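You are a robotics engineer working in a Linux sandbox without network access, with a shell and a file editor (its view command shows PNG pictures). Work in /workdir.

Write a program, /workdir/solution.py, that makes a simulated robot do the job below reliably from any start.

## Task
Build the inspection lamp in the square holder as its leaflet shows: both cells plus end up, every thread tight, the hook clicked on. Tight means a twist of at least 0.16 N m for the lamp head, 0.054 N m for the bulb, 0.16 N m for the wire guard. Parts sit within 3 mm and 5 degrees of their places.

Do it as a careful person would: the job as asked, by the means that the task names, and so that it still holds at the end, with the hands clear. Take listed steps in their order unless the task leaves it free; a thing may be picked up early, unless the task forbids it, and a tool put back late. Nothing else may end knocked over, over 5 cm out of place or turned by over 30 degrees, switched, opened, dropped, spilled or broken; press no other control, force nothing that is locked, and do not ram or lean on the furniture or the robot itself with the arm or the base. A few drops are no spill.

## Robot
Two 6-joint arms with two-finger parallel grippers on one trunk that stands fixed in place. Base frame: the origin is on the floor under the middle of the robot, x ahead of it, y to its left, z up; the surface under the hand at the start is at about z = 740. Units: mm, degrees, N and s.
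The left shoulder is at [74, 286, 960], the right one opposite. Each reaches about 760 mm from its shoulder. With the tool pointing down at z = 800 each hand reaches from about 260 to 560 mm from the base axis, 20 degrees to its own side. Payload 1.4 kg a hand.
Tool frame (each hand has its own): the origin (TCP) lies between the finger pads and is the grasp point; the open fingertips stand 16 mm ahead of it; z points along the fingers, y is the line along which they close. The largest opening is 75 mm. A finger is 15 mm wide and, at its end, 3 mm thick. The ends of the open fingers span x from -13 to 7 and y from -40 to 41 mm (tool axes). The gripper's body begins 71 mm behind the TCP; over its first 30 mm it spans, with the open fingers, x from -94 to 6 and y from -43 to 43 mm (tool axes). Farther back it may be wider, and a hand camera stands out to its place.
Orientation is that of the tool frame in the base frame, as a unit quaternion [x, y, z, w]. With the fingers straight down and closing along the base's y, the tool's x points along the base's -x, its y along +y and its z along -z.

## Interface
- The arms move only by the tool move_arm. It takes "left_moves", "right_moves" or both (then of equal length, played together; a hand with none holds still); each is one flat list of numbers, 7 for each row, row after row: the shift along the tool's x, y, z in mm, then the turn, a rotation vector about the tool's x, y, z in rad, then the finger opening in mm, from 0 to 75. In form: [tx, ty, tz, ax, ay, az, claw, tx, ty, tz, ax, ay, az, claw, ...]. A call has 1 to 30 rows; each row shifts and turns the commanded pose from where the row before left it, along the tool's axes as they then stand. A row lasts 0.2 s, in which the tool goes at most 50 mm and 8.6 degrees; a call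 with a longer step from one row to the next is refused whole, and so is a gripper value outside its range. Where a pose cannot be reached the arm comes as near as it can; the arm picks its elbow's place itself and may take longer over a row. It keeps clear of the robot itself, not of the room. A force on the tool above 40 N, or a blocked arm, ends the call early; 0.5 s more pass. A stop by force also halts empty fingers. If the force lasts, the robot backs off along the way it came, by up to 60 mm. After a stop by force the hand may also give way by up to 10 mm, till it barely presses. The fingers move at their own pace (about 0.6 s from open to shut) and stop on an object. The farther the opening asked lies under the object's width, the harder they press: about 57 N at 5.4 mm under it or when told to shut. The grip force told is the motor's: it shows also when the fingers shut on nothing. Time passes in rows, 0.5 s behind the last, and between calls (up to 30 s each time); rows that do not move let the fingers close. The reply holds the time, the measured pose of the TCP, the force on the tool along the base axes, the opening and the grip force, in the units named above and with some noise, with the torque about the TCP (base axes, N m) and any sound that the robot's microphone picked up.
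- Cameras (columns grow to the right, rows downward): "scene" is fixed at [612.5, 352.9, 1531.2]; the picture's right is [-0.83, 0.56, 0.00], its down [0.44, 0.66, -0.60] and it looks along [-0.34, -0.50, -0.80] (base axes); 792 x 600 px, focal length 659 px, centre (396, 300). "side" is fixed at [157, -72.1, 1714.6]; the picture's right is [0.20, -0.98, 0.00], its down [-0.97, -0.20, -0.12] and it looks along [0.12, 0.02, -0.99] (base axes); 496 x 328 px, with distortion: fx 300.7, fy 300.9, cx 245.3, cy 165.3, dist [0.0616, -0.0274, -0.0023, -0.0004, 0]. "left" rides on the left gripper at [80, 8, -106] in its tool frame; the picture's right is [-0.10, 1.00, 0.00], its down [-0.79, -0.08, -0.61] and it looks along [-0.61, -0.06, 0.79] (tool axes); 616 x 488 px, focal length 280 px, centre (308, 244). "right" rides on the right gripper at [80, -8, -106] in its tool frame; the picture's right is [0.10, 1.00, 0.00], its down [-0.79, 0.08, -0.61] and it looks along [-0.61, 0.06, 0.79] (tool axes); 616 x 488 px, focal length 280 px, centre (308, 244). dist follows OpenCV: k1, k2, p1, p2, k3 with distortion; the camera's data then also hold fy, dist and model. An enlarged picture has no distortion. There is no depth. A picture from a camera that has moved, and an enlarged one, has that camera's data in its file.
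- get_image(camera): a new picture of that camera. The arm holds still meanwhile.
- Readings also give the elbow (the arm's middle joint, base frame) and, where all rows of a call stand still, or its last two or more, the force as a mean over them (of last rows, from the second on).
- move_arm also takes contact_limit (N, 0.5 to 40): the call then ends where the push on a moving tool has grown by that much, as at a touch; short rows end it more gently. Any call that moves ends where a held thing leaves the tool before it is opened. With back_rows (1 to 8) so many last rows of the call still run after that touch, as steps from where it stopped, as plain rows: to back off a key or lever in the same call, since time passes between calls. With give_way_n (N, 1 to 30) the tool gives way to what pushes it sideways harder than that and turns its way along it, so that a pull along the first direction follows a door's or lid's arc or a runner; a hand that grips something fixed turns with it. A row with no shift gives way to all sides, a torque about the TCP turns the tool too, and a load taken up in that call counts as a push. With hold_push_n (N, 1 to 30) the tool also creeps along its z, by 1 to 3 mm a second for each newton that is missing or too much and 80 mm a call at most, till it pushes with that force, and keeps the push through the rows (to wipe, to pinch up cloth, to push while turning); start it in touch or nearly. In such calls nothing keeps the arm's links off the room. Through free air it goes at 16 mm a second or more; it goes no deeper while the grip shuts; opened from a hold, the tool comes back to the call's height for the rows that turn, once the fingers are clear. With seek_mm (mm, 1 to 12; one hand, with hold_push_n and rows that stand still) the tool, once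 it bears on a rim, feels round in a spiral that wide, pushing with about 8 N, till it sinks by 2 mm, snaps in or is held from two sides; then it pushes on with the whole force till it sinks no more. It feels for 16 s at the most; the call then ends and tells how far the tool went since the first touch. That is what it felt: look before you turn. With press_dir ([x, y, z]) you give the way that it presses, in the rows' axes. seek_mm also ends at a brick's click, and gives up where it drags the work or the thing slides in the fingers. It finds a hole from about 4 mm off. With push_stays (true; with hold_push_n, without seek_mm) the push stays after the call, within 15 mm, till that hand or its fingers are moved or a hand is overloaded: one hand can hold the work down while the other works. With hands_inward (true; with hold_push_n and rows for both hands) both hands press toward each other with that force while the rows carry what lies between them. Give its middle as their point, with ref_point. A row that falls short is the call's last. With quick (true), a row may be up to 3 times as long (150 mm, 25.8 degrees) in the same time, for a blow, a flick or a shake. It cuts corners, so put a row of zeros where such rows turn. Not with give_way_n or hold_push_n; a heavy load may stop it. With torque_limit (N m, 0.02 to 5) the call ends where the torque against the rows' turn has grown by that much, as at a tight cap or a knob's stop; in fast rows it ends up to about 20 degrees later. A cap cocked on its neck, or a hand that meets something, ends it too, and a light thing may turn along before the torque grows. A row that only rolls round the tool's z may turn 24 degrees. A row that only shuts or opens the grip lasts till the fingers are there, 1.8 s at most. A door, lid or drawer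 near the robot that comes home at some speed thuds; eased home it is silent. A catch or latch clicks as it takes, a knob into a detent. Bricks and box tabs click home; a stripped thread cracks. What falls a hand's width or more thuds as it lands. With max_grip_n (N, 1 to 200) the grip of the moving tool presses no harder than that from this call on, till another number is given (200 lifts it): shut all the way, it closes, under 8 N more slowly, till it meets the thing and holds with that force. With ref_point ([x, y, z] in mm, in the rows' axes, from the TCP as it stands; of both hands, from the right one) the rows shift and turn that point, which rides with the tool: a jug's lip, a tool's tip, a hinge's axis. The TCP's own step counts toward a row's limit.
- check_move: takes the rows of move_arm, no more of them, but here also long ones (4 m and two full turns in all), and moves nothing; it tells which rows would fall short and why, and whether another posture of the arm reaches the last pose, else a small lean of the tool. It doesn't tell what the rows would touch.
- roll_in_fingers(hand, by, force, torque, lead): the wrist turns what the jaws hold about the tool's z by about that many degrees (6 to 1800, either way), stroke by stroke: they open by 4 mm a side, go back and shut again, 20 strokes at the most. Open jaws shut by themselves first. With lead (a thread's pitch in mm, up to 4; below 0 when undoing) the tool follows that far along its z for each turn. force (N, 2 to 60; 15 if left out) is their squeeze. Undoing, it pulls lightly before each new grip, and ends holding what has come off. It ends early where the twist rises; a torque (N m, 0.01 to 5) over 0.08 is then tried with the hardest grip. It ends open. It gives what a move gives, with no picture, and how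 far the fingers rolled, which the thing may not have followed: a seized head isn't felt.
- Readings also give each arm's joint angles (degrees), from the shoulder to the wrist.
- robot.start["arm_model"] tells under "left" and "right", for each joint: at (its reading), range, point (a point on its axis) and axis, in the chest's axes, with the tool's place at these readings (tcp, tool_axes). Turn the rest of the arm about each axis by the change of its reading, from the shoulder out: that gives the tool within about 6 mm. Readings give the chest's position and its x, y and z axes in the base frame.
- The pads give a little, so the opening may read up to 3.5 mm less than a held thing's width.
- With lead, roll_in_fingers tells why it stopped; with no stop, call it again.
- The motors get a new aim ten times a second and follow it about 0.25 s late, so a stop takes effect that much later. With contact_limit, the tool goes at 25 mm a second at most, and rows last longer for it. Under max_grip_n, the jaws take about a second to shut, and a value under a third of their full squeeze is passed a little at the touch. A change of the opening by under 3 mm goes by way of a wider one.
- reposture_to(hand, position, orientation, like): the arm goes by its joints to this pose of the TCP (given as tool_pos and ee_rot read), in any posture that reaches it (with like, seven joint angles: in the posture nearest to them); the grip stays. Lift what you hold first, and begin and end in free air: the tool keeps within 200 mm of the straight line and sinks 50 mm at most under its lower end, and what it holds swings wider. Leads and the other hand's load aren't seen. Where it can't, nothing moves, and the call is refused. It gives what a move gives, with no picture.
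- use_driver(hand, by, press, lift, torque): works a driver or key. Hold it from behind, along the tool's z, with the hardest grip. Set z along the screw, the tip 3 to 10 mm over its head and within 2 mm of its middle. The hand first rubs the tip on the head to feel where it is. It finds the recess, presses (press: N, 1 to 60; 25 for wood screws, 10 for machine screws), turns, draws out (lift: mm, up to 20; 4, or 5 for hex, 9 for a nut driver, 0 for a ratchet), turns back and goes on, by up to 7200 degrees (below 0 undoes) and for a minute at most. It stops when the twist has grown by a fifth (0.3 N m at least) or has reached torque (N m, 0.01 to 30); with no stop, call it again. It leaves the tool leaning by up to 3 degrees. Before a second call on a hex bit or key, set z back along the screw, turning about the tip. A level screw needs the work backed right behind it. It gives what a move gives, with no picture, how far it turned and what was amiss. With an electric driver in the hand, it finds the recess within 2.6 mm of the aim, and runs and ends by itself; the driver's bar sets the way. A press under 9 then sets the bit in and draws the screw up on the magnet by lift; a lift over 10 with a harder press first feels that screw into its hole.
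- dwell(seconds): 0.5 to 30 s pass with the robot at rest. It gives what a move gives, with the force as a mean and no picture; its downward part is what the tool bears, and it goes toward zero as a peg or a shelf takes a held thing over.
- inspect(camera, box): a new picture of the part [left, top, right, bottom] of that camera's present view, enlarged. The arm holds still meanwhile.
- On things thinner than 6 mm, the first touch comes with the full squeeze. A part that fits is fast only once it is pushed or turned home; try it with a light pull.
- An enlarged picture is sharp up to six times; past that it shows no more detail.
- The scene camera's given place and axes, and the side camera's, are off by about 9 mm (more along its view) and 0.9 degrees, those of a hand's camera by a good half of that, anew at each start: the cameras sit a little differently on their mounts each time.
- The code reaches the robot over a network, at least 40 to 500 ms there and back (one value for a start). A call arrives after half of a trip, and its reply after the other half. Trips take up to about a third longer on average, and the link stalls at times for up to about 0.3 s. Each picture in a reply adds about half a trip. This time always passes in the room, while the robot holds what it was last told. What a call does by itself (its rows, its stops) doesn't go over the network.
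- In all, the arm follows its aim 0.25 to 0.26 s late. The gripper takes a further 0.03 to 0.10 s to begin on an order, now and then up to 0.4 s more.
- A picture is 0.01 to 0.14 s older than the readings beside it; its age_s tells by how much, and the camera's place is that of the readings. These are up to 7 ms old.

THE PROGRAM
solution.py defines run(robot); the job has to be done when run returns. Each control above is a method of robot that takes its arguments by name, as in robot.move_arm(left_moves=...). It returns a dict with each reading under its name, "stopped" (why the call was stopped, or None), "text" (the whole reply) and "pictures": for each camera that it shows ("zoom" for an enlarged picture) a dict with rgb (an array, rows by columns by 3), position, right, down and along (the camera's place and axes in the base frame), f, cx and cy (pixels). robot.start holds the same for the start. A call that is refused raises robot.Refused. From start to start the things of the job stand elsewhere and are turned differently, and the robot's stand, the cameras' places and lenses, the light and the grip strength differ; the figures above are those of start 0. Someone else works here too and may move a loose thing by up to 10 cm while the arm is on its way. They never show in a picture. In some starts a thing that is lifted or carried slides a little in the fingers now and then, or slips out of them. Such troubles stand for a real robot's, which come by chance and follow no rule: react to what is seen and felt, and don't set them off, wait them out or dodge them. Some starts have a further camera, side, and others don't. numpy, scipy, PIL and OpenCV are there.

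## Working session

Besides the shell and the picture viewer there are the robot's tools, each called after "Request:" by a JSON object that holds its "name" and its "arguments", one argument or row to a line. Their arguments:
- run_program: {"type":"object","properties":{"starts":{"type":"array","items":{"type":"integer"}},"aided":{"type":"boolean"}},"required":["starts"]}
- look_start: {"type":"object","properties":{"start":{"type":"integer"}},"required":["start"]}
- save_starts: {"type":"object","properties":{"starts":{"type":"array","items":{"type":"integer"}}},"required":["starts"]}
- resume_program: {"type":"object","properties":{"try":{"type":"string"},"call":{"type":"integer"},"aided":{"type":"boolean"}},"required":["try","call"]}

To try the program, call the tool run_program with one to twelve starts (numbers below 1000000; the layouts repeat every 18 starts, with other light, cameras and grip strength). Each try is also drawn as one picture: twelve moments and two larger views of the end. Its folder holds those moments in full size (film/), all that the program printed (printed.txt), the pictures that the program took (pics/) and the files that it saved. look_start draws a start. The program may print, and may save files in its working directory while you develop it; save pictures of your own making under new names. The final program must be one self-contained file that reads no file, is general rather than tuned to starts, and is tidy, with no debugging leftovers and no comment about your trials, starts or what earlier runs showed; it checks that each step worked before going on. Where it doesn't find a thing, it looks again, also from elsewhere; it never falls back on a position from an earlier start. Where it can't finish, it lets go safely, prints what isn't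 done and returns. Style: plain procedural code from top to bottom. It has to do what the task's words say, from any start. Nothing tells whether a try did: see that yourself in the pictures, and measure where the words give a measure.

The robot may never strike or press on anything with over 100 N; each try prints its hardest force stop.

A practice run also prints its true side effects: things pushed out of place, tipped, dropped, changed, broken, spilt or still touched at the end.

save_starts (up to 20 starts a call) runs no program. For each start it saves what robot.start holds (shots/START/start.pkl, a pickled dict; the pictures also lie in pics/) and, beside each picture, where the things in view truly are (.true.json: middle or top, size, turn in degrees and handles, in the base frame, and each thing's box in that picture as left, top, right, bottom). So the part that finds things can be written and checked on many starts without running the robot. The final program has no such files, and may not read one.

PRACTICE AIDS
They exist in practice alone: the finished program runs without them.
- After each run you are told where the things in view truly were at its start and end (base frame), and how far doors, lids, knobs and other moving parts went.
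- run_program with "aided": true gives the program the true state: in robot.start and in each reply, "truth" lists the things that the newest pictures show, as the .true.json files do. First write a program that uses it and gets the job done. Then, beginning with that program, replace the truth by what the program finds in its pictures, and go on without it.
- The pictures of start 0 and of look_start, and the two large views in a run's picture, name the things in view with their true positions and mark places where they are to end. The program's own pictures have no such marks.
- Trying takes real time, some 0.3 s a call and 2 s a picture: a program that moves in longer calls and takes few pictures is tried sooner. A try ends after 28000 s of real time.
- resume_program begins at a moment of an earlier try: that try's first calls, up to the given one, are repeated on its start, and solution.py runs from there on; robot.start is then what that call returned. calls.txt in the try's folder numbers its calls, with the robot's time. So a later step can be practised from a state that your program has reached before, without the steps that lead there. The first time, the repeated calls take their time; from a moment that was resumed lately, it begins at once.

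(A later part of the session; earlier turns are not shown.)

```bash
cd /workdir; cat src/a_geo.py src/b_kin.py src/c_shapes.py src/d_filter.py
```

```text
"""Builds the inspection lamp in its square holder.

The hands lean outward to reach the lamp, so the threads are turned by strokes of the whole arm.
One Kalman filter holds the errors of the arms and cameras and the poses of the parts; it is fed
by fitting the parts' outlines to enlarged pictures. Units are mm, rad and N.
"""
import re

import cv2
import numpy as np
from scipy.sparse.csgraph import dijkstra
from scipy.spatial import ConvexHull
from scipy.spatial.transform import Rotation

DEG = np.pi / 180
HANDS = ('left', 'right')
TABLE = 740.0
UP = np.array([0.0, 0.0, 1.0])


class Trouble(Exception):
    """A step that did not work."""


# ---------------------------------------------------------------- frames

def unit(v):
    return v / np.linalg.norm(v, axis=-1, keepdims=True)


def frame(place=(0, 0, 0), axes=np.eye(3)):
    T = np.eye(4)
    T[:3, :3], T[:3, 3] = axes, place
    return T


def spin(angle):
    return Rotation.from_rotvec(UP * angle).as_matrix()


def pitch(angle):
    return Rotation.from_rotvec((0, angle, 0)).as_matrix()


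def carry(T, points):
    return np.asarray(points, float) @ T[:3, :3].T + T[:3, 3]


def inverse(T):
    return np.linalg.inv(T)


def motion(step):
    """The frame that a shift and a rotation vector lead to."""
    return frame(step[:3], Rotation.from_rotvec(step[3:]).as_matrix())


def step_of(T):
    return np.r_[T[:3, 3], Rotation.from_matrix(T[:3, :3]).as_rotvec()]


def skew(v):
    return np.cross(np.eye(3), v)


def adjoint(T):
    R = T[:3, :3]
    return np.block([[R, skew(T[:3, 3]) @ R], [np.zeros((3, 3)), R]])


def leaning(heading, tilt):
    """Tool axes with the fingers leaning from straight down toward a heading."""
    return spin(heading) @ pitch(-tilt) @ np.diag([-1.0, 1.0, -1.0])


def heading_of(T):
    return np.arctan2(-T[0, 1], T[1, 1])


def between(A, B, stride=25.0, turn=5 * DEG):
    """Poses on the straight way from A, which is left out, to B."""
    shift, swing = B[:3, 3] - A[:3, 3], step_of(inverse(A) @ B)[3:]
    n = int(max(1, np.ceil(np.linalg.norm(shift) / stride), np.ceil(np.linalg.norm(swing) / turn)))
    part = np.arange(1, n + 1)[:, None] / n
    poses = np.tile(A, (n, 1, 1))
    poses[:, :3, 3] += part * shift
    poses[:, :3, :3] = A[:3, :3] @ Rotation.from_rotvec(part * swing).as_matrix()
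    return poses


def raised(T, height):
    return frame(UP * height) @ T


# ---------------------------------------------------------------- arm kinematics

JOINTS = [0, 1, 3, 4, 5, 6]
ARM = {}


def learn_arms(start):
    chest = frame(start['chest position'], np.array(start['chest axes']).T)
    for hand in HANDS:
        model = start['arm_model'][hand]
        points = carry(chest, np.array(model['point'])[JOINTS])
        axes = unit(np.array(model['axis'])[JOINTS] @ chest[:3, :3].T)
        screws = np.zeros((6, 4, 4))
        screws[:, :3, :3], screws[:, :3, 3] = [skew(a) for a in axes], np.cross(points, axes)
        tool = frame(model['tcp'], Rotation.from_matrix(np.array(model['tool_axes']).T).as_matrix())
        ARM[hand] = dict(points=points, axes=axes, screws=screws, tool=chest @ tool,
                         zero=np.array(model['at'])[JOINTS] * DEG, range=np.array(model['range'])[JOINTS] * DEG)


def chain(hand, q):
    """The tool's pose, and a point on each joint's axis and that axis, for one posture or many."""
    arm = ARM[hand]
    T, points, axes = np.broadcast_to(np.eye(4), q.shape[:-1] + (4, 4)), [], []
    for j, K in enumerate(arm['screws']):
        points.append(T[..., :3, :3] @ arm['points'][j] + T[..., :3, 3])
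        axes.append(T[..., :3, :3] @ arm['axes'][j])
        angle = (q[..., j] - arm['zero'][j])[..., None, None]
        T = T @ (np.eye(4) + np.sin(angle) * K + (1 - np.cos(angle)) * (K @ K))
    return T @ arm['tool'], np.stack(points, -2), np.stack(axes, -2)


def postures(hand, poses):
    """Elbow-up joint angles for these tool poses, and whether each was found."""
    arm = ARM[hand]
    q = np.tile(np.array([0, 25, 95, 40, 90, 0]) * DEG, poses.shape[:-2] + (1,))
    out = poses[..., :3, 3] - arm['points'][0]
    q[..., 0] = np.arctan2(out[..., 1], out[..., 0]) * np.sign(arm['axes'][0][2])
    for _ in range(14):
        T, points, axes = chain(hand, q)
        swing = np.cross(T[..., :3, :3], poses[..., :3, :3], axis=-2).sum(-1) / 2
        miss = np.concatenate([(poses - T)[..., :3, 3] / 200, swing], -1)
        if np.abs(miss).max() < 1e-6:
            break
        J = np.concatenate([np.cross(axes, T[..., None, :3, 3] - points) / 200, axes], -1)
        damping = (1e-4 + .3 * (miss ** 2).sum(-1))[..., None, None] * np.eye(6)
        q = q + np.linalg.solve(J @ J.swapaxes(-1, -2) + damping, J @ miss[..., None])[..., 0]
    return q, np.abs(miss).max(-1) < 1e-3


def swept(hand, A, B):
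    """Poses on the way from A, which is left out, to B if each joint turns evenly."""
    first, last = postures(hand, np.array([A, B]))[0]
    return chain(hand, np.linspace(first, last, 2 + int(np.abs(last - first) @ (3, 3, 2, 1, 1, 1) / (6 * DEG)))[1:])[0]


# ---------------------------------------------------------------- shapes

def turned(section, rings=(), rough=0.04, clear=False):
    """A solid of revolution. Its (radius, height) section runs anticlockwise; rough is its doubt."""
    section, filled = np.array(section, float), np.zeros((1300, 400), np.uint8)
    cv2.fillPoly(filled, [np.round(section * 10 + (0, 30)).astype(np.int32)], 1)
    return dict(section=section, rings=rings, rough=rough, clear=clear, filled=cv2.erode(filled, np.ones((5, 5))))


def hull(corners, lines=(), rough=0.15):
    return dict(planes=np.unique(ConvexHull(corners).equations.round(4), axis=0), lines=lines, rough=rough)


def block(x, y, low, high):
    c = np.array([(i, j, k) for i in (-x, x) for j in (-y, y) for k in (low, high)])
    return hull(c, [(c[i], c[i | bit]) for i in range(8) for bit in (1, 2, 4) if not i & bit])


def wire(path, radius, rough=0.3):
    return dict(path=np.array(path, float), radius=radius, rough=rough)


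def arc(x, z, across, tall, first, last, n=9):
    return [(x + across * np.cos(a), z + tall * np.sin(a)) for a in np.linspace(first, last, n) * DEG]


def holder_walls():
    section = [(19.6, 4.7), (25.4, 4.7), (25.4, 28.7), (23.5, 28.7), (19.6, 23.0)]
    walls = []
    for k, half in enumerate((25.4, 19.6, 25.4, 19.6)):
        a, b = (np.array([(x, y, z) for x, z in section]) @ spin(90 * DEG * k).T for y in (-half, half))
        walls.append(hull(np.r_[a, b], list(zip(a, b)) + ([] if k % 2 else [a[1:3], b[1:3]])))
    return walls


def fingers(opening):
    """Both fingers and the gripper's body, in the tool's frame."""
    rim = np.array(FINGER_RIM)
    plate = np.array([(7, 0, 16), (-8.5, 0, 16), (7, 2.5, 16), (-8.5, 2.5, 16), (7, 7.5, -11), (-28, 7.5, -11)])
    root = np.array([(7, 0, -8), (-27, 0, -8), (7, 7, -8), (7, 2, -62), (7, 27, -62), (-80, 2, -62), (-80, 27, -62)])
    solids = [hull([(x, y, z) for x in (-90, 7) for y in (-45, 45) for z in (-60, -92)]),
              hull([(x, y, z) for x in (-72, -16) for y in (-28, 28) for z in (-92, -200)])]
    for side in (-1, 1):
        line, tip, base = ((points + (0, opening / 2, 0)) * (1, side, 1) for points in (rim, plate, root))
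        solids += [hull(tip), hull(base), wire(line, 0, 0.1)]
    return solids


FINGER_RIM = [(7, 20.6, -42), (7, 15.6, -30), (7, 7.7, -11.3), (7, 6.3, -4), (7, 4.5, 6), (6.5, 2.84, 16.9),
              (6.5, 0, 15.8), (-3.6, 0, 16), (-9.3, 0, 10.5), (-21.8, .25, -4.5), (-36, 1.4, -20)]

SHAPE = dict(
    holder=[block(31.6, 49.7, 0, 4.7)] + holder_walls(),
    stand=[block(21.9, 28.0, 0, 20.6), wire([(x, y, 20.6) for x, y in arc(0, 0, 7.4, 7.4, 0, 360, 13)], 0)],
    handle=[block(18.85, 18.85, 1.5, 26.8),
            turned([(13.5, 26.8), (18.4, 26.8), (18.4, 99.2), (13.5, 99.2)], rough=0.3),
            turned([(13.53, 99.2), (16.19, 99.2), (16.19, 108.6), (13.53, 108.6)])],
    cell=[turned([(0, 0), (12, 0), (13.05, 1.05), (13.05, 47.8), (12, 48.85), (0, 48.85)],
                 [(13.05, 34), (10.43, 48.85)])],
    head=[turned([(0, 0), (25.7, 0), (25.7, 21.7), (0, 21.7)], rough=0.4),
          turned([(19.62, 21.7), (22.56, 21.7), (22.56, 28.6), (19.62, 28.6)]),
          turned([(7.11, 21.7), (9.53, 21.7), (9.53, 35.63), (7.11, 35.63)])],
    reflector=[turned([(10.18, 0), (16.07, 0), (16.07, 15.9), (15.11, 15.9), (10.18, 1)])],
    bulb=[turned([(0, 0), (3.8, 0), (6.78, 3.4), (6.78, 14.7), (7.8, 17.6), (10.8, 22.4), (12.47, 25.7)]
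                 + arc(0, 40.2, 12.47, 10.3, 0, 90))],
    globe=[turned([(0, 0), (19, 0), (19, 53.7), (17, 60.7), (11.95, 65.8), (0, 67.9)], [(16.9, 0)], clear=True)],
    guard=[turned([(22.8, 0), (26.8, 0), (26.8, 18), (22.8, 18)], rough=0.3),
           turned([(0, 76.2), (10.84, 76.2), (10.84, 79.7), (3.92, 79.7), (3.92, 85.8), (2.9, 86.8), (0, 86.8)]),
           wire([(x, y, 44.9) for x, y in arc(0, 0, 25.8, 25.8, 0, 360, 13)], 1.24, 0.5)]
    + [wire(np.array([(24.84, 0, 18), (24.84, 0, 59.85), (19, 0, 71.9), (10.9, 0, 76.4)]) @ spin(60 * DEG * k).T, 1.24)
       for k in range(6)],
    hook=[turned([(0, 0), (11, 0), (11.81, .8), (11.81, 16.6), (11, 17.36), (0, 17.36)]),
          wire([(0, 0, 17.4), (0, 0, 24.6)] + [(x, 0, z) for x, z in arc(0, 40.8, 11.96, 11.96, -50, 190)], 2.06)])

# The radius and height of the upright cylinder that holds each thing.
SIZE = dict(holder=(58, 29), stand=(35, 21), handle=(25, 109), cell=(13, 50), head=(26, 36), reflector=(16, 16),
            bulb=(13, 51), globe=(19, 69), guard=(28, 87), hook=(14, 55))
# The turn after which a thing looks the same again, in degrees; round things are left out.
PERIOD = dict(holder=180, stand=180, handle=90, guard=60, hook=360)
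# For a part on its side, the height of its middle, the slope of its axis and the ways it may be rolled, in degrees.
TOPPLED = dict(handle=(18.8, 0), cell=(13, 0), head=(25.7, 0), reflector=(16, 0), bulb=(12.4, 0), globe=(19, 0),
               guard=(27, 0, 0, 30), hook=(10.2, -5, -75, 75))


def attitudes(kind):
    """The ways in which a thing may stand at the origin."""
    return [frame(axes=spin(yaw * DEG)) for yaw in range(0, PERIOD.get(kind, 1), 40 if kind == 'hook' else 20)]


def toppled_attitudes(kind):
    """The ways in which a part may lie with its middle over the origin."""
    height, slope, *rolls = TOPPLED[kind]
    lying = frame(UP * height, pitch((90 - slope) * DEG)) @ frame(-UP * SIZE[kind][1] / 2)
    return [frame(axes=spin(yaw * DEG)) @ lying @ frame(axes=spin(roll * DEG))
            for yaw in range(0, 360, 15) for roll in rolls or [0]]


def dotted(a, b, spacing):
    a, b = np.asarray(a, float), np.asarray(b, float)
    n = max(1, round(np.linalg.norm(b - a) / spacing))
    return a + np.outer((np.arange(n) + .5) / n, b - a), np.tile(unit(b - a), (n, 1))


def edges_of(solid, eye, spacing):
    """The lines that a solid shows to an eye, each as points and tangents."""
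    if 'lines' in solid:
        return [dotted(a, b, spacing) for a, b in solid['lines']]
    if 'path' in solid:
        sides = (-solid['radius'], solid['radius']) if solid['radius'] else (0,)
        pieces = [(a, b, unit(np.cross(b - a, eye - a))) for a, b in zip(solid['path'], solid['path'][1:])]
        return [dotted(a + s * out, b + s * out, spacing) for a, b, out in pieces for s in sides]
    section, after = solid['section'], np.roll(solid['section'], -1, 0)
    distance, bearing = np.hypot(eye[0], eye[1]), np.arctan2(eye[1], eye[0])
    normals = unit(after - section)[:, ::-1] * (1, -1)
    lines, circles = [], [(r, z, None) for r, z in solid['rings']]
    for i, ((r, z), (next_r, next_z), (out, up)) in enumerate(zip(section, after, normals)):
        grazing = (r - up / out * (eye[2] - z)) / distance if out > 1e-6 else 1
        for a in (np.arccos(grazing) * np.array([1, -1]) + bearing if abs(grazing) < 1 else ()):
            u = np.array([np.cos(a), np.sin(a)])
            lines.append(dotted([*u * r, z], [*u * next_r, next_z], spacing))
        if r > 1e-6:
            circles.append((r, z, None if normals[i] @ normals[i - 1] < .5 else normals[[i - 1, i]]))
    for r, z, faces in circles:
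        n = max(6, int(np.pi * r / spacing))
        for a in (np.arange(2 * n).reshape(2, n) + .5) * np.pi / n - np.pi / 2:
            if faces is not None:
                front = [out * (distance * np.cos(a) - r) + up * (eye[2] - z) > 0 for out, up in faces]
                a = a[front[0] != front[1]]
            c, s = np.cos(a + bearing), np.sin(a + bearing)
            lines.append((np.c_[r * c, r * s, 0 * c + z], np.c_[-s, c, 0 * c]))
    return lines


def hides(solid, points, eye):
    """Which points a solid hides from the eye."""
    if 'planes' in solid:
        a, b = (p @ solid['planes'][:, :3].T + solid['planes'][:, 3] + .25 for p in (points, eye))
        crossing = a / (a - b + 1e-9)
        return np.where(a > b, crossing, 0).max(1, initial=0) < np.where(a < b, crossing, 1).min(1, initial=1)
    (_, low), (radius, high) = solid['section'].min(0), solid['section'].max(0)
    ray, reach = unit(eye - points), np.hypot(radius, (high - low) / 2)
    nearest = ((UP * (low + high) / 2 - points) * ray).sum(1)
    steps = np.maximum(nearest[:, None] + np.arange(-reach, reach, .7), 0)
    x, y, z = np.moveaxis(points[:, None] + ray[:, None] * steps[..., None], -1, 0)
    row, column = np.clip(z * 10 + 30.5, 0, 1299), np.minimum(np.hypot(x, y) * 10 + .5, 399)
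    return solid['filled'][row.astype(int), column.astype(int)].any(1)


def outline(shape, T, spacing, others=()):
    """The edge points that a camera sees of a shape at T: place, tangent, line number and doubt."""
    eye = inverse(T)[:3, 3]
    lines = [(*line, solid['rough']) for solid in shape for line in edges_of(solid, eye, spacing)]
    dots = np.vstack([np.c_[p, t, np.tile((k, rough), (len(p), 1))] for k, (p, t, rough) in enumerate(lines)])
    for solids, U in [(shape, T), *others]:
        back = inverse(U)
        for solid in solids:
            if 'path' not in solid and not (solids is shape and solid.get('clear')):
                dots = dots[~hides(solid, carry(back @ T, dots[:, :3]), back[:3, 3])]
    return dots


# ---------------------------------------------------------------- what is where: a Kalman filter

BODY = {}
STATE = {}
SLOP = np.array([.12, .12, .12, .2, .25, .15]) * DEG


def kind_of(name):
    return name.split()[0]


def add_body(name, parent, pose, doubt):
    """Enter a body anew, with its pose in its parent's frame and the doubt along its own axes."""
    slot = STATE['slots'].setdefault(name, len(STATE['cov']) + np.arange(len(doubt)))
    STATE['cov'] = cov = np.pad(STATE['cov'], (0, max(0, slot[-1] + 1 - len(STATE['cov']))))
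    cov[slot], cov[:, slot] = 0, 0
    cov[slot, slot] = np.square(doubt)
    BODY[name] = dict(parent=parent, pose=pose, slot=slot)


def doubts(across, up, tilt, yaw):
    return np.array([across, across, up, tilt * DEG, tilt * DEG, yaw * DEG])


def yaw_doubt(name, doubt):
    return doubt if name in PERIOD else 0


def loosen(name, doubt):
    slot = BODY[name]['slot']
    STATE['cov'][slot, slot] += np.square(doubt)


def displace(name, T):
    """Move a body along its own axes, and keep its doubt as it lies in the room."""
    through, slot = np.eye(len(STATE['cov'])), BODY[name]['slot']
    through[np.ix_(slot, slot)] = adjoint(inverse(T))
    STATE['cov'], BODY[name]['pose'] = through @ STATE['cov'] @ through.T, BODY[name]['pose'] @ T


def slid(name, shift, turn):
    """A held part may have moved in the fingers, above all by turning between their pads."""
    A, slot = adjoint(inverse(BODY[name]['pose'])), BODY[name]['slot']
    doubt = np.array([shift, shift / 3, shift, turn / 6 * DEG, turn * DEG, turn / 6 * DEG])
    STATE['cov'][np.ix_(slot, slot)] += A @ np.diag(doubt ** 2) @ A.T
    loosen(name, doubts(0, 0, 0, yaw_doubt(name, turn / 2)))


def true_joints(hand):
    return ARM[hand]['q'] + BODY[hand]['pose'].reshape(2, 6).sum(0)


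def pose_of(name):
    if name is None:
        return np.eye(4)
    if name in HANDS:
        return chain(name, true_joints(name))[0]
    return pose_of(BODY[name]['parent']) @ BODY[name]['pose']


def place_of(name):
    return pose_of(name)[:3, 3]


def apart(name, other):
    return np.linalg.norm((place_of(name) - place_of(other))[:2])


def lies(name):
    return pose_of(name)[2, 2] < .5


def sway(name):
    """How a body moves in the room with each number of the filter's state."""
    if name is None:
        return np.zeros((6, len(STATE['cov'])))
    J = sway(BODY[name]['parent'])
    if name in HANDS:
        _, points, axes = chain(name, true_joints(name))
        J[:, BODY[name]['slot']] += np.tile(np.c_[np.cross(points, axes), axes].T, 2)
    else:
        J[:, BODY[name]['slot']] += adjoint(pose_of(name))
    return J


def relation(base, name):
    """A body's pose in another's frame, its derivative by the state, and its covariance."""
    T = pose_of(name)
    H = adjoint(inverse(T)) @ (sway(name) - sway(base))
    return inverse(pose_of(base)) @ T, H, H @ STATE['cov'] @ H.T


def absorb(base, name, found, weight, pull=np.zeros(6)):
    """Take in a measured pose of a body in another's frame."""
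    cov, total = STATE['cov'], np.zeros(len(STATE['cov']))
    for _ in range(3):
        T, H, C = relation(base, name)
        gain = cov @ H.T @ inverse(np.eye(6) + weight @ C)
        change = gain @ (weight @ (step_of(inverse(T) @ found) + H @ total) + pull) - total
        total += change
        for key, body in BODY.items():
            part = change[body['slot']]
            body['pose'] = body['pose'] + part if key in HANDS else body['pose'] @ motion(part)
    cov = cov - gain @ weight @ H @ cov
    STATE['cov'] = (cov + cov.T) / 2


def hand_over(name, parent, doubt):
    """A body now rides on another one."""
    T, H, _ = relation(parent, name)
    through = np.eye(len(STATE['cov']))
    through[BODY[name]['slot']] = H
    STATE['cov'] = through @ STATE['cov'] @ through.T
    BODY[name].update(parent=parent, pose=T)
    loosen(name, doubt)


def note_readings(reply):
    """Keep the arms' readings. The play of the joints is known the less the farther they went."""
    for hand in HANDS:
        arm = ARM[hand]
        T = frame(reply[hand + '_tool_pos'], Rotation.from_quat(reply[hand + '_ee_rot']).as_matrix())
        q = postures(hand, T)[0]
        went = np.abs(q - arm.get('q', q)) / DEG
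        keep, slot = np.exp(-went / 1.5 - went.max() / 15 - .03), BODY[hand]['slot']
        STATE['cov'][slot[6:]] *= keep[:, None]
        STATE['cov'][:, slot[6:]] *= keep
        BODY[hand]['pose'][6:] *= keep
        loosen(hand, np.r_[np.full(6, .03 * DEG * np.sqrt(went.max())), SLOP * np.sqrt(1 - keep ** 2)])
        arm.update(q=q, read=T, opening=reply[hand + '_gripper_width'])
    if re.search('heard:.*(snap|click)', reply['text']):
        STATE['clicked'] = True


def camera_pose(picture):
    axes = np.c_[picture['right'], picture['down'], picture['along']]
    return frame(picture['position'], Rotation.from_matrix(axes).as_matrix())


def begin(robot):
    start = robot.start
    learn_arms(start)
    BODY.clear()
    STATE.update(robot=robot, cov=np.zeros((0, 0)), slots={}, lens={}, busy=None, moving=None, clicked=False,
                 failed=[])
    add_body('table', None, frame(UP * TABLE), doubts(0, 2, .05, 0))
    for hand in HANDS:
        add_body(hand, None, np.zeros(12), np.r_[np.full(6, 2 * DEG), SLOP])
        add_body('fingers ' + hand, hand, np.eye(4), doubts(.1, .1, .1, .1))
    note_readings(start)
    for camera in (*HANDS, 'scene'):
        picture = start['pictures'][camera]
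        STATE['lens'][camera] = view_of(camera, picture)
        if camera in HANDS:
            ARM[camera].update(aim=ARM[camera]['read'], told=75)
            mount = inverse(ARM[camera]['read']) @ camera_pose(picture)
            add_body('camera ' + camera, camera, mount, doubts(3.2, 7, .35, .35))
        else:
            add_body('camera ' + camera, None, camera_pose(picture), doubts(6, 12, .65, .65))
```

```bash
cd /workdir; cat src/e_vision.py src/f_search.py
```

```text
# ---------------------------------------------------------------- fitting outlines to pictures

def view_of(camera, picture):
    rgb = picture['rgb']
    return dict(camera='camera ' + camera, rgb=rgb, f=picture['f'], size=np.array(rgb.shape[1::-1]), maps={},
                centre=np.array([picture['cx'], picture['cy']]) - .5,
                tone=cv2.GaussianBlur(np.sqrt(rgb.astype(np.float32) + 8), (0, 0), .7))


def project(view, points):
    return points[..., :2] / np.maximum(points[..., 2:], 5) * view['f'] + view['centre']


def sample(image, uv):
    uv = uv.astype(np.float32)
    return cv2.remap(image, uv[..., 0], uv[..., 1], cv2.INTER_LINEAR, borderMode=cv2.BORDER_REPLICATE)


def in_picture(view, T, dots):
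    """Where outline points fall, the normals there, and which of them the picture holds."""
    points = carry(T, dots[:, :3])
    uv = project(view, points)
    tangent = unit(project(view, points + dots[:, 3:6] @ T[:3, :3].T * .1) - uv + 1e-9)
    return uv, tangent[:, ::-1] * (1, -1), ((uv > 3) & (uv < view['size'] - 4)).all(1) & (points[:, 2] > 20)


def leverage(view, T, points, normals):
    """How far points go along these normals in the picture, for each small motion of their body."""
    seen = carry(T, points)
    g = np.c_[normals, -(normals * seen[:, :2]).sum(1) / seen[:, 2]] * view['f'] / seen[:, 2:] @ T[:3, :3]
    return np.c_[g, np.cross(points, g)]


def edge_maps(view, shrink):
    """How much each pixel of the shrunk picture stands out as an edge, in eight directions."""
    if shrink not in view['maps']:
        tone = cv2.resize(view['tone'], None, fx=1 / shrink, fy=1 / shrink, interpolation=cv2.INTER_AREA)
        gx, gy = (cv2.Sobel(tone, cv2.CV_32F, i, 1 - i) / 4 for i in (1, 0))
        xx, xy, yy = ((a * b).sum(2) for a, b in ((gx, gx), (gx, gy), (gy, gy)))
        maps = []
        for a in np.arange(8) * np.pi / 8:
            c, s = float(np.cos(a)), float(np.sin(a))
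            across = np.abs(c * c * xx + 2 * c * s * xy + s * s * yy)
            edge = np.tanh(np.sqrt(across) / 1.5) * (across / (xx + yy + 1e-3)) ** 2
            maps.append(cv2.GaussianBlur(edge, (0, 0), .9) - .7 * cv2.GaussianBlur(edge, (0, 0), 4))
        view['maps'][shrink] = np.array(maps)
    return view['maps'][shrink]


def direction_bins(normals):
    return np.round(np.arctan2(normals[..., 1], normals[..., 0]) * 8 / np.pi).astype(int) % 8


def guesses(view, T, C, dots, shrink, count=3):
    """The likeliest poses within the doubt C, by sliding the outline over the picture."""
    middle = dots[:, :3].mean(0)
    G = leverage(view, T, np.array([middle, middle]), np.eye(2))
    spread = G @ C @ G.T + np.eye(2) * shrink ** 2
    gain = C @ G.T @ inverse(spread)
    reach = int(min(3.5 * np.sqrt(spread.diagonal().max()) / shrink, 90))
    shifts = np.stack(np.meshgrid(*[np.arange(-reach, reach + 1) * shrink] * 2), -1)
    unlikely = (shifts @ inverse(spread) * shifts).sum(-1)
    maps = np.pad(edge_maps(view, shrink), ((0, 0), (2 * reach,) * 2, (2 * reach,) * 2))
    values, vectors = np.linalg.eigh(C - gain @ G @ C)
    root = vectors * np.sqrt(np.abs(values))
    J = leverage(view, T, dots[:, :3], in_picture(view, T, dots)[1]) @ root / shrink
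    tries = int(min(np.prod(1 + 2 * np.linalg.svd(J, compute_uv=False) / np.sqrt(len(J))), 80))
    found = []
    for z in np.r_[np.zeros((1, 6)), np.random.default_rng(0).normal(0, 1.2, (tries, 6))]:
        uv, normals, _ = in_picture(view, T @ motion(root @ z), dots)
        corner = np.round((uv + .5) / shrink - .5).astype(int) + reach
        near = ((corner >= 0) & (corner < np.array(maps.shape[:0:-1]) - 2 * reach)).all(1)
        score = -.004 * (unlikely + z @ z)
        for k, (u, v) in zip(direction_bins(normals[near]), corner[near]):
            score += maps[k, v:v + 2 * reach + 1, u:u + 2 * reach + 1] / len(dots)
        best = np.unravel_index(score.argmax(), score.shape)
        found.append((score[best], root @ z + gain @ shifts[best]))
    return [T @ motion(step) for _, step in sorted(found, key=lambda f: -f[0])[:count]]


def nearest_edges(view, uv, normals, width):
    """The offset of the best edge across each outline point, and how clear that edge is."""
    reach = int(2 * width + 2)
    offsets = np.arange(-reach - 1, reach + 2)
    across = uv[:, None] + normals[:, None] * offsets[:, None]
    line = sum(sample(view['tone'], across + k * normals[:, None, ::-1] * (1, -1)) for k in (-1.5, 0, 1.5)) / 3
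    slope = np.linalg.norm(line[:, 2:] - line[:, :-2], axis=2)
    before, here, after = slope[:, :-2], slope[:, 1:-1], slope[:, 2:]
    merit = ((here >= before) & (here > after)) * np.tanh(here / 1.5) * np.exp(-.5 * (offsets[2:-2] / width) ** 2)
    best = np.arange(len(uv)), merit.argmax(1)
    a, b, c = before[best], here[best], after[best]
    away = offsets[2:-2][best[1]] + np.clip(.5 * (a - c) / np.minimum(a - 2 * b + c, -1e-6), -.5, .5)
    return away, np.clip((b - .2) / .5, 0, 1) * (merit[best] > 0)


def refine(view, prior, C, T, dots, widths):
    """Draw an outline onto the edges near it. Gives the pose, the evidence for it and the share that fits."""
    line, per_mm = dots[:, 6].astype(int), view['f'] / np.linalg.norm(carry(T, dots[:, :3].mean(0)))
    lines = (line == np.unique(line)[:, None]).astype(float)
    bias = np.hypot(dots[:, 7] * per_mm, .2)
    scatter = np.hypot(.5, .5 * bias)
    for width in widths:
        uv, normals, shown = in_picture(view, T, dots)
        away, clear = nearest_edges(view, uv, normals, width)
        J, off, step = leverage(view, T, dots[:, :3], normals), step_of(inverse(prior) @ T), np.zeros(6)
        for _ in range(3):
            miss = (away - J @ step) / np.hypot(.5 * width, bias)
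            w = clear * shown / (1 + miss ** 2) ** 2 / (scatter ** 2 + (width - 1) ** 2)
            A = np.c_[J, away]
            sums = lines @ (A * w[:, None])
            both = A.T @ (A * w[:, None]) - sums.T @ (sums / (lines @ w + (lines / bias ** 2).max(1))[:, None])
            weight, pull = both[:6, :6], both[:6, 6]
            step = np.linalg.solve(np.eye(6) + C @ weight, C @ pull - off)
        T = T @ motion(step)
    fits = clear * shown * np.exp(-.5 * ((away - J @ step) / np.hypot(.8, bias)) ** 2)
    odd = (off + step) @ np.linalg.solve(C + np.diag(doubts(.1, .1, .1, .1) ** 2), off + step)
    return dict(pose=T, weight=weight, pull=pull - weight @ step, odd=odd, shown=shown.mean(),
                share=fits.sum() / max(shown.sum(), 20))


def fit(view, shape, T, C, others=()):
    """The best fit of a shape that is expected at T in the camera's frame, or None if it is not in view."""
    per_mm = view['f'] / np.linalg.norm(T[:3, 3])
    dots = outline(shape, T, 3 / per_mm, others)
    uv, _, shown = in_picture(view, T, dots)
    if shown.sum() < 20:
        return None
    shrink = int(np.clip(np.ptp(uv[shown], axis=0).mean() / 80, 1, 4))
    dots = dots[shown][::1 + shown.sum() // 250]
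    fits = [refine(view, T, C, guess, dots, (1 + shrink, 1 + shrink / 2, 1.5, 1))
            for guess in guesses(view, T, C, dots, shrink)]
    best = max(fits, key=lambda f: f['share'] - .004 * f['odd'])['pose']
    dots = outline(shape, best, 3 / per_mm, others)
    return refine(view, T, C, best, dots, (1.5, 1, 1)) if len(dots) >= 20 else None


def things():
    return [name for name in BODY if kind_of(name) in SHAPE]


def shape_of(name):
    return SHAPE.get(kind_of(name)) or fingers(ARM[BODY[name]['parent']]['opening'])


def in_the_way(camera, name):
    """The shapes that may hide a body from a camera, with their poses in its frame. The milky globe hides what is
    far behind it, but not the parts of the lamp that it is put on."""
    eye = inverse(pose_of(camera))
    sight, others = carry(eye, place_of(name) + 30 * UP), []
    for other in [*things(), 'fingers left', 'fingers right']:
        T, reach = eye @ pose_of(other), 220 if kind_of(other) == 'fingers' else 140
        near = np.linalg.norm(np.cross(T[:3, 3], unit(sight))) < reach and T[2, 3] < sight[2] + reach
        if near and other != name and (other != 'globe' or BODY[other]['parent'] == 'table'):
            others.append((shape_of(other), T))
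    return others


def fit_body(view, name):
    T, _, C = relation(view['camera'], name)
    found = fit(view, shape_of(name), T, C, in_the_way(view['camera'], name))
    return found if found and found['odd'] < 40 else dict(share=0)


def fit_widely(view, name, found):
    """Fit again on the guess that the body is turned, has slid or is just farther off; keep a clearly better fit."""
    body, bar = BODY[name], max(.5, found['share'] + .08)
    best = before = STATE['cov'], body['pose']
    held, laden = body['parent'] in HANDS, any(other['parent'] == name for other in BODY.values())
    for change in attitudes(name)[:1 if laden else None] + held * [frame(-UP * slide) for slide in (8, 16, 24)]:
        STATE['cov'], body['pose'] = before
        displace(name, change)
        loosen(name, doubts(0, 0, 0, yaw_doubt(name, 10)))
        if held:
            slid(name, 4, 7)
        else:
            loosen(name, doubts(3, 0, 1, 0))
            loosen(BODY[view['camera']]['parent'], np.r_[np.full(6, .5 * DEG), SLOP])
        wider = fit_body(view, name)
        if wider['share'] > bar:
            bar, found, best = wider['share'], wider, (STATE['cov'], body['pose'])
    STATE['cov'], body['pose'] = best
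    return found


def measure(view, name, enough=.4, widely=False):
    """Fit a body in a picture and, if it fits, tell the filter. Gives the share of its outline that fits."""
    found = fit_body(view, name)
    if widely and found['share'] < (.72 if name in PERIOD else .6):
        found = fit_widely(view, name, found)
    if found['share'] >= enough:
        absorb(view['camera'], name, found['pose'], found['weight'], found['pull'])
    return found['share']


# ---------------------------------------------------------------- searching the table

# Colours as the logarithms of red to green, of blue to green and of green, each less the mat's.
PAINT = dict(mat=(0, 0, 0), plain=(.16, .13, 0), black=(.25, .2, -1.5), orange=(1.05, -.8, -.7), red=(1.25, 0, -1),
             blue=(-.25, .65, -.8), wood=(.45, -.2, .2))
# The mat as it shows through the milky globe, and how much that colour varies.
MILKY, MILKY_RANGE = (.16, .11, 0), (.09, .1, .35)
# Each thing's colour, and rings (radius, height) just inside its skin on which that colour shows.
LOOKS = dict(holder=('plain', (28, 5), (47, 3)), handle=('orange', (16, 20), (15, 55), (15, 80)),
             head=('black', (22, 5), (22, 20)), stand=('wood', (19, 20)), guard=('plain', (25, 9), (8, 79)),
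             cell=('blue', (10, 3), (10, 18)), hook=('red', (9, 3), (9, 14)),
             globe=('milky', (16, 3), (16, 30), (14, 58)), bulb=('plain', (4, 8), (10, 30), (9, 43)),
             reflector=('plain', (14, 4), (14, 13)))
# The table is searched in square patches: half their side, and their middles.
PATCH, PATCHES = 140, [np.array([x, y, TABLE]) for x in (300, 520) for y in (-230, 0, 230)]


def paint_maps(view):
    """For each paint, the pixels that show it, less the picture's border and the things that are known."""
    if 'paints' not in view:
        red, green, blue = np.moveaxis(2 * np.log(view['tone']), -1, 0)
        colour = np.dstack([red - green, blue - green, green])
        mat = (colour[..., 0] < -.08) & (colour[..., 1] < -.1)
        colour -= np.median(colour[mat], 0) if mat.any() else 0
        nearest = np.argmin([(colour - paint) ** 2 @ (1, 1, .03) for paint in PAINT.values()], 0)
        paints = {paint: nearest == k for k, paint in enumerate(PAINT)}
        paints['milky'] = np.linalg.norm((colour - MILKY) / MILKY_RANGE, axis=2) < 1
        view.update(paints=paints, unknown=np.pad(np.ones_like(green[2:, 2:]), 1), known=set())
    for name in set(things()) - view['known']:
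        T = relation(view['camera'], name)[0]
        seen = carry(T, outline(shape_of(name), T, 4)[:, :3])
        if seen[:, 2].min() > 20:
            cv2.fillConvexPoly(view['unknown'], cv2.convexHull(project(view, seen).astype(np.int32)), 0)
        view['known'].add(name)
    return {paint: shown * view['unknown'] for paint, shown in view['paints'].items()}


def coloured_spots(view, paints, eye, kind, attitude, middle):
    """The few places in a patch of the table where a thing's colour shows amid the mat's."""
    steps = np.arange(-PATCH, PATCH, 3.0)
    places = middle + np.stack(np.meshgrid(steps, steps, 0), -1).reshape(-1, 3)
    (paint, *rings), seen, shares = LOOKS[kind], carry(eye, places).astype(np.float32), []
    for wanted, more in ((paint, 0), ('mat', 9)):
        probes = [(x, y, z) for r, z in rings for x, y in arc(0, 0, r + more, r + more, 0, 315, 8)]
        uv = project(view, seen[:, None] + (carry(attitude, probes) @ eye[:3, :3].T).astype(np.float32))
        shares.append(sample(paints[wanted], uv).mean(1))
    score = (shares[0] + shares[1]) * (shares[0] > dict(cell=.15, holder=.3).get(kind, .55)) * (shares[1] > .2)
    score = cv2.blur(score.reshape(len(steps), -1), (3, 3))
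    peaks = np.flatnonzero((score == cv2.dilate(score, np.ones((7, 7)))) & (score > .2))
    return places[peaks[np.argsort(-score.ravel()[peaks])[:3]]]


def best_nearby(view, eye, kind, pose):
    """Slide an outline a little over the table. Gives the best edge score and the pose for it."""
    T = eye @ pose
    per_mm = view['f'] / np.linalg.norm(T[:3, 3])
    shrink = int(np.clip(round(per_mm * .9), 1, 4))
    dots = outline(SHAPE[kind], T, 2.5)
    dots = dots[::1 + len(dots) // 120]
    steps = np.arange(-10, 10, shrink / per_mm)
    shifts = np.stack(np.meshgrid(steps, steps, 0), -1).reshape(-1, 3)
    uv = project(view, carry(T, dots[:, :3]) + (shifts @ eye[:3, :3].T)[:, None])
    maps, (u, v) = edge_maps(view, shrink), np.moveaxis(((uv + .5) / shrink).astype(int), -1, 0)
    inside = (u >= 0) & (v >= 0) & (u < maps.shape[2]) & (v < maps.shape[1])
    score = (maps[direction_bins(in_picture(view, T, dots)[1]), v * inside, u * inside] * inside).mean(1)
    return score.max(), frame(shifts[score.argmax()]) @ pose


def search(scans, name, toppled):
    """Look for a standing or toppled thing in the pictures of some patches of the table. If it is there, enter it."""
    kind, eye, tries = kind_of(name), inverse(pose_of(scans[0][0]['camera'])), []
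    for view, middle in scans:
        paints = paint_maps(view)
        tries += [(*best_nearby(view, eye, kind, frame(place) @ attitude), attitude, view)
                  for attitude in (toppled_attitudes if toppled else attitudes)(kind)
                  for place in coloured_spots(view, paints, eye, kind, attitude, middle)]
    finds, yaw, unrest = [], 12 if toppled else yaw_doubt(name, 12), toppled * doubts(.3, 0, 2, yaw_doubt(name, 12))
    least_score, least_share = (.05, .3) if kind == 'globe' else (.12, .62)
    for score, pose, attitude, view in sorted(tries, key=lambda t: -t[0])[:8 if toppled else 4]:
        sight, A = inverse(eye @ pose)[:3, 3], adjoint(inverse(attitude))
        C = A @ np.diag(doubts(1.5, .3, .7, yaw) ** 2) @ A.T + np.diag(unrest ** 2)
        C[:3, :3] += np.outer(sight, sight) / 4400
        found = score > least_score and fit(view, SHAPE[kind], eye @ pose, C)
        if found and found['shown'] > .9 and found['share'] > least_share + .08 * toppled:
            finds.append((found, pose, attitude, view))
    if finds:
        found, pose, attitude, view = max(finds, key=lambda find: find[0]['share'])
        add_body(name, 'table', inverse(pose_of('table')) @ pose @ inverse(attitude), doubts(40, .1, .1, 2 * yaw))
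        displace(name, attitude)
        loosen(name, unrest)
        absorb(view['camera'], name, found['pose'], found['weight'], found['pull'])
```

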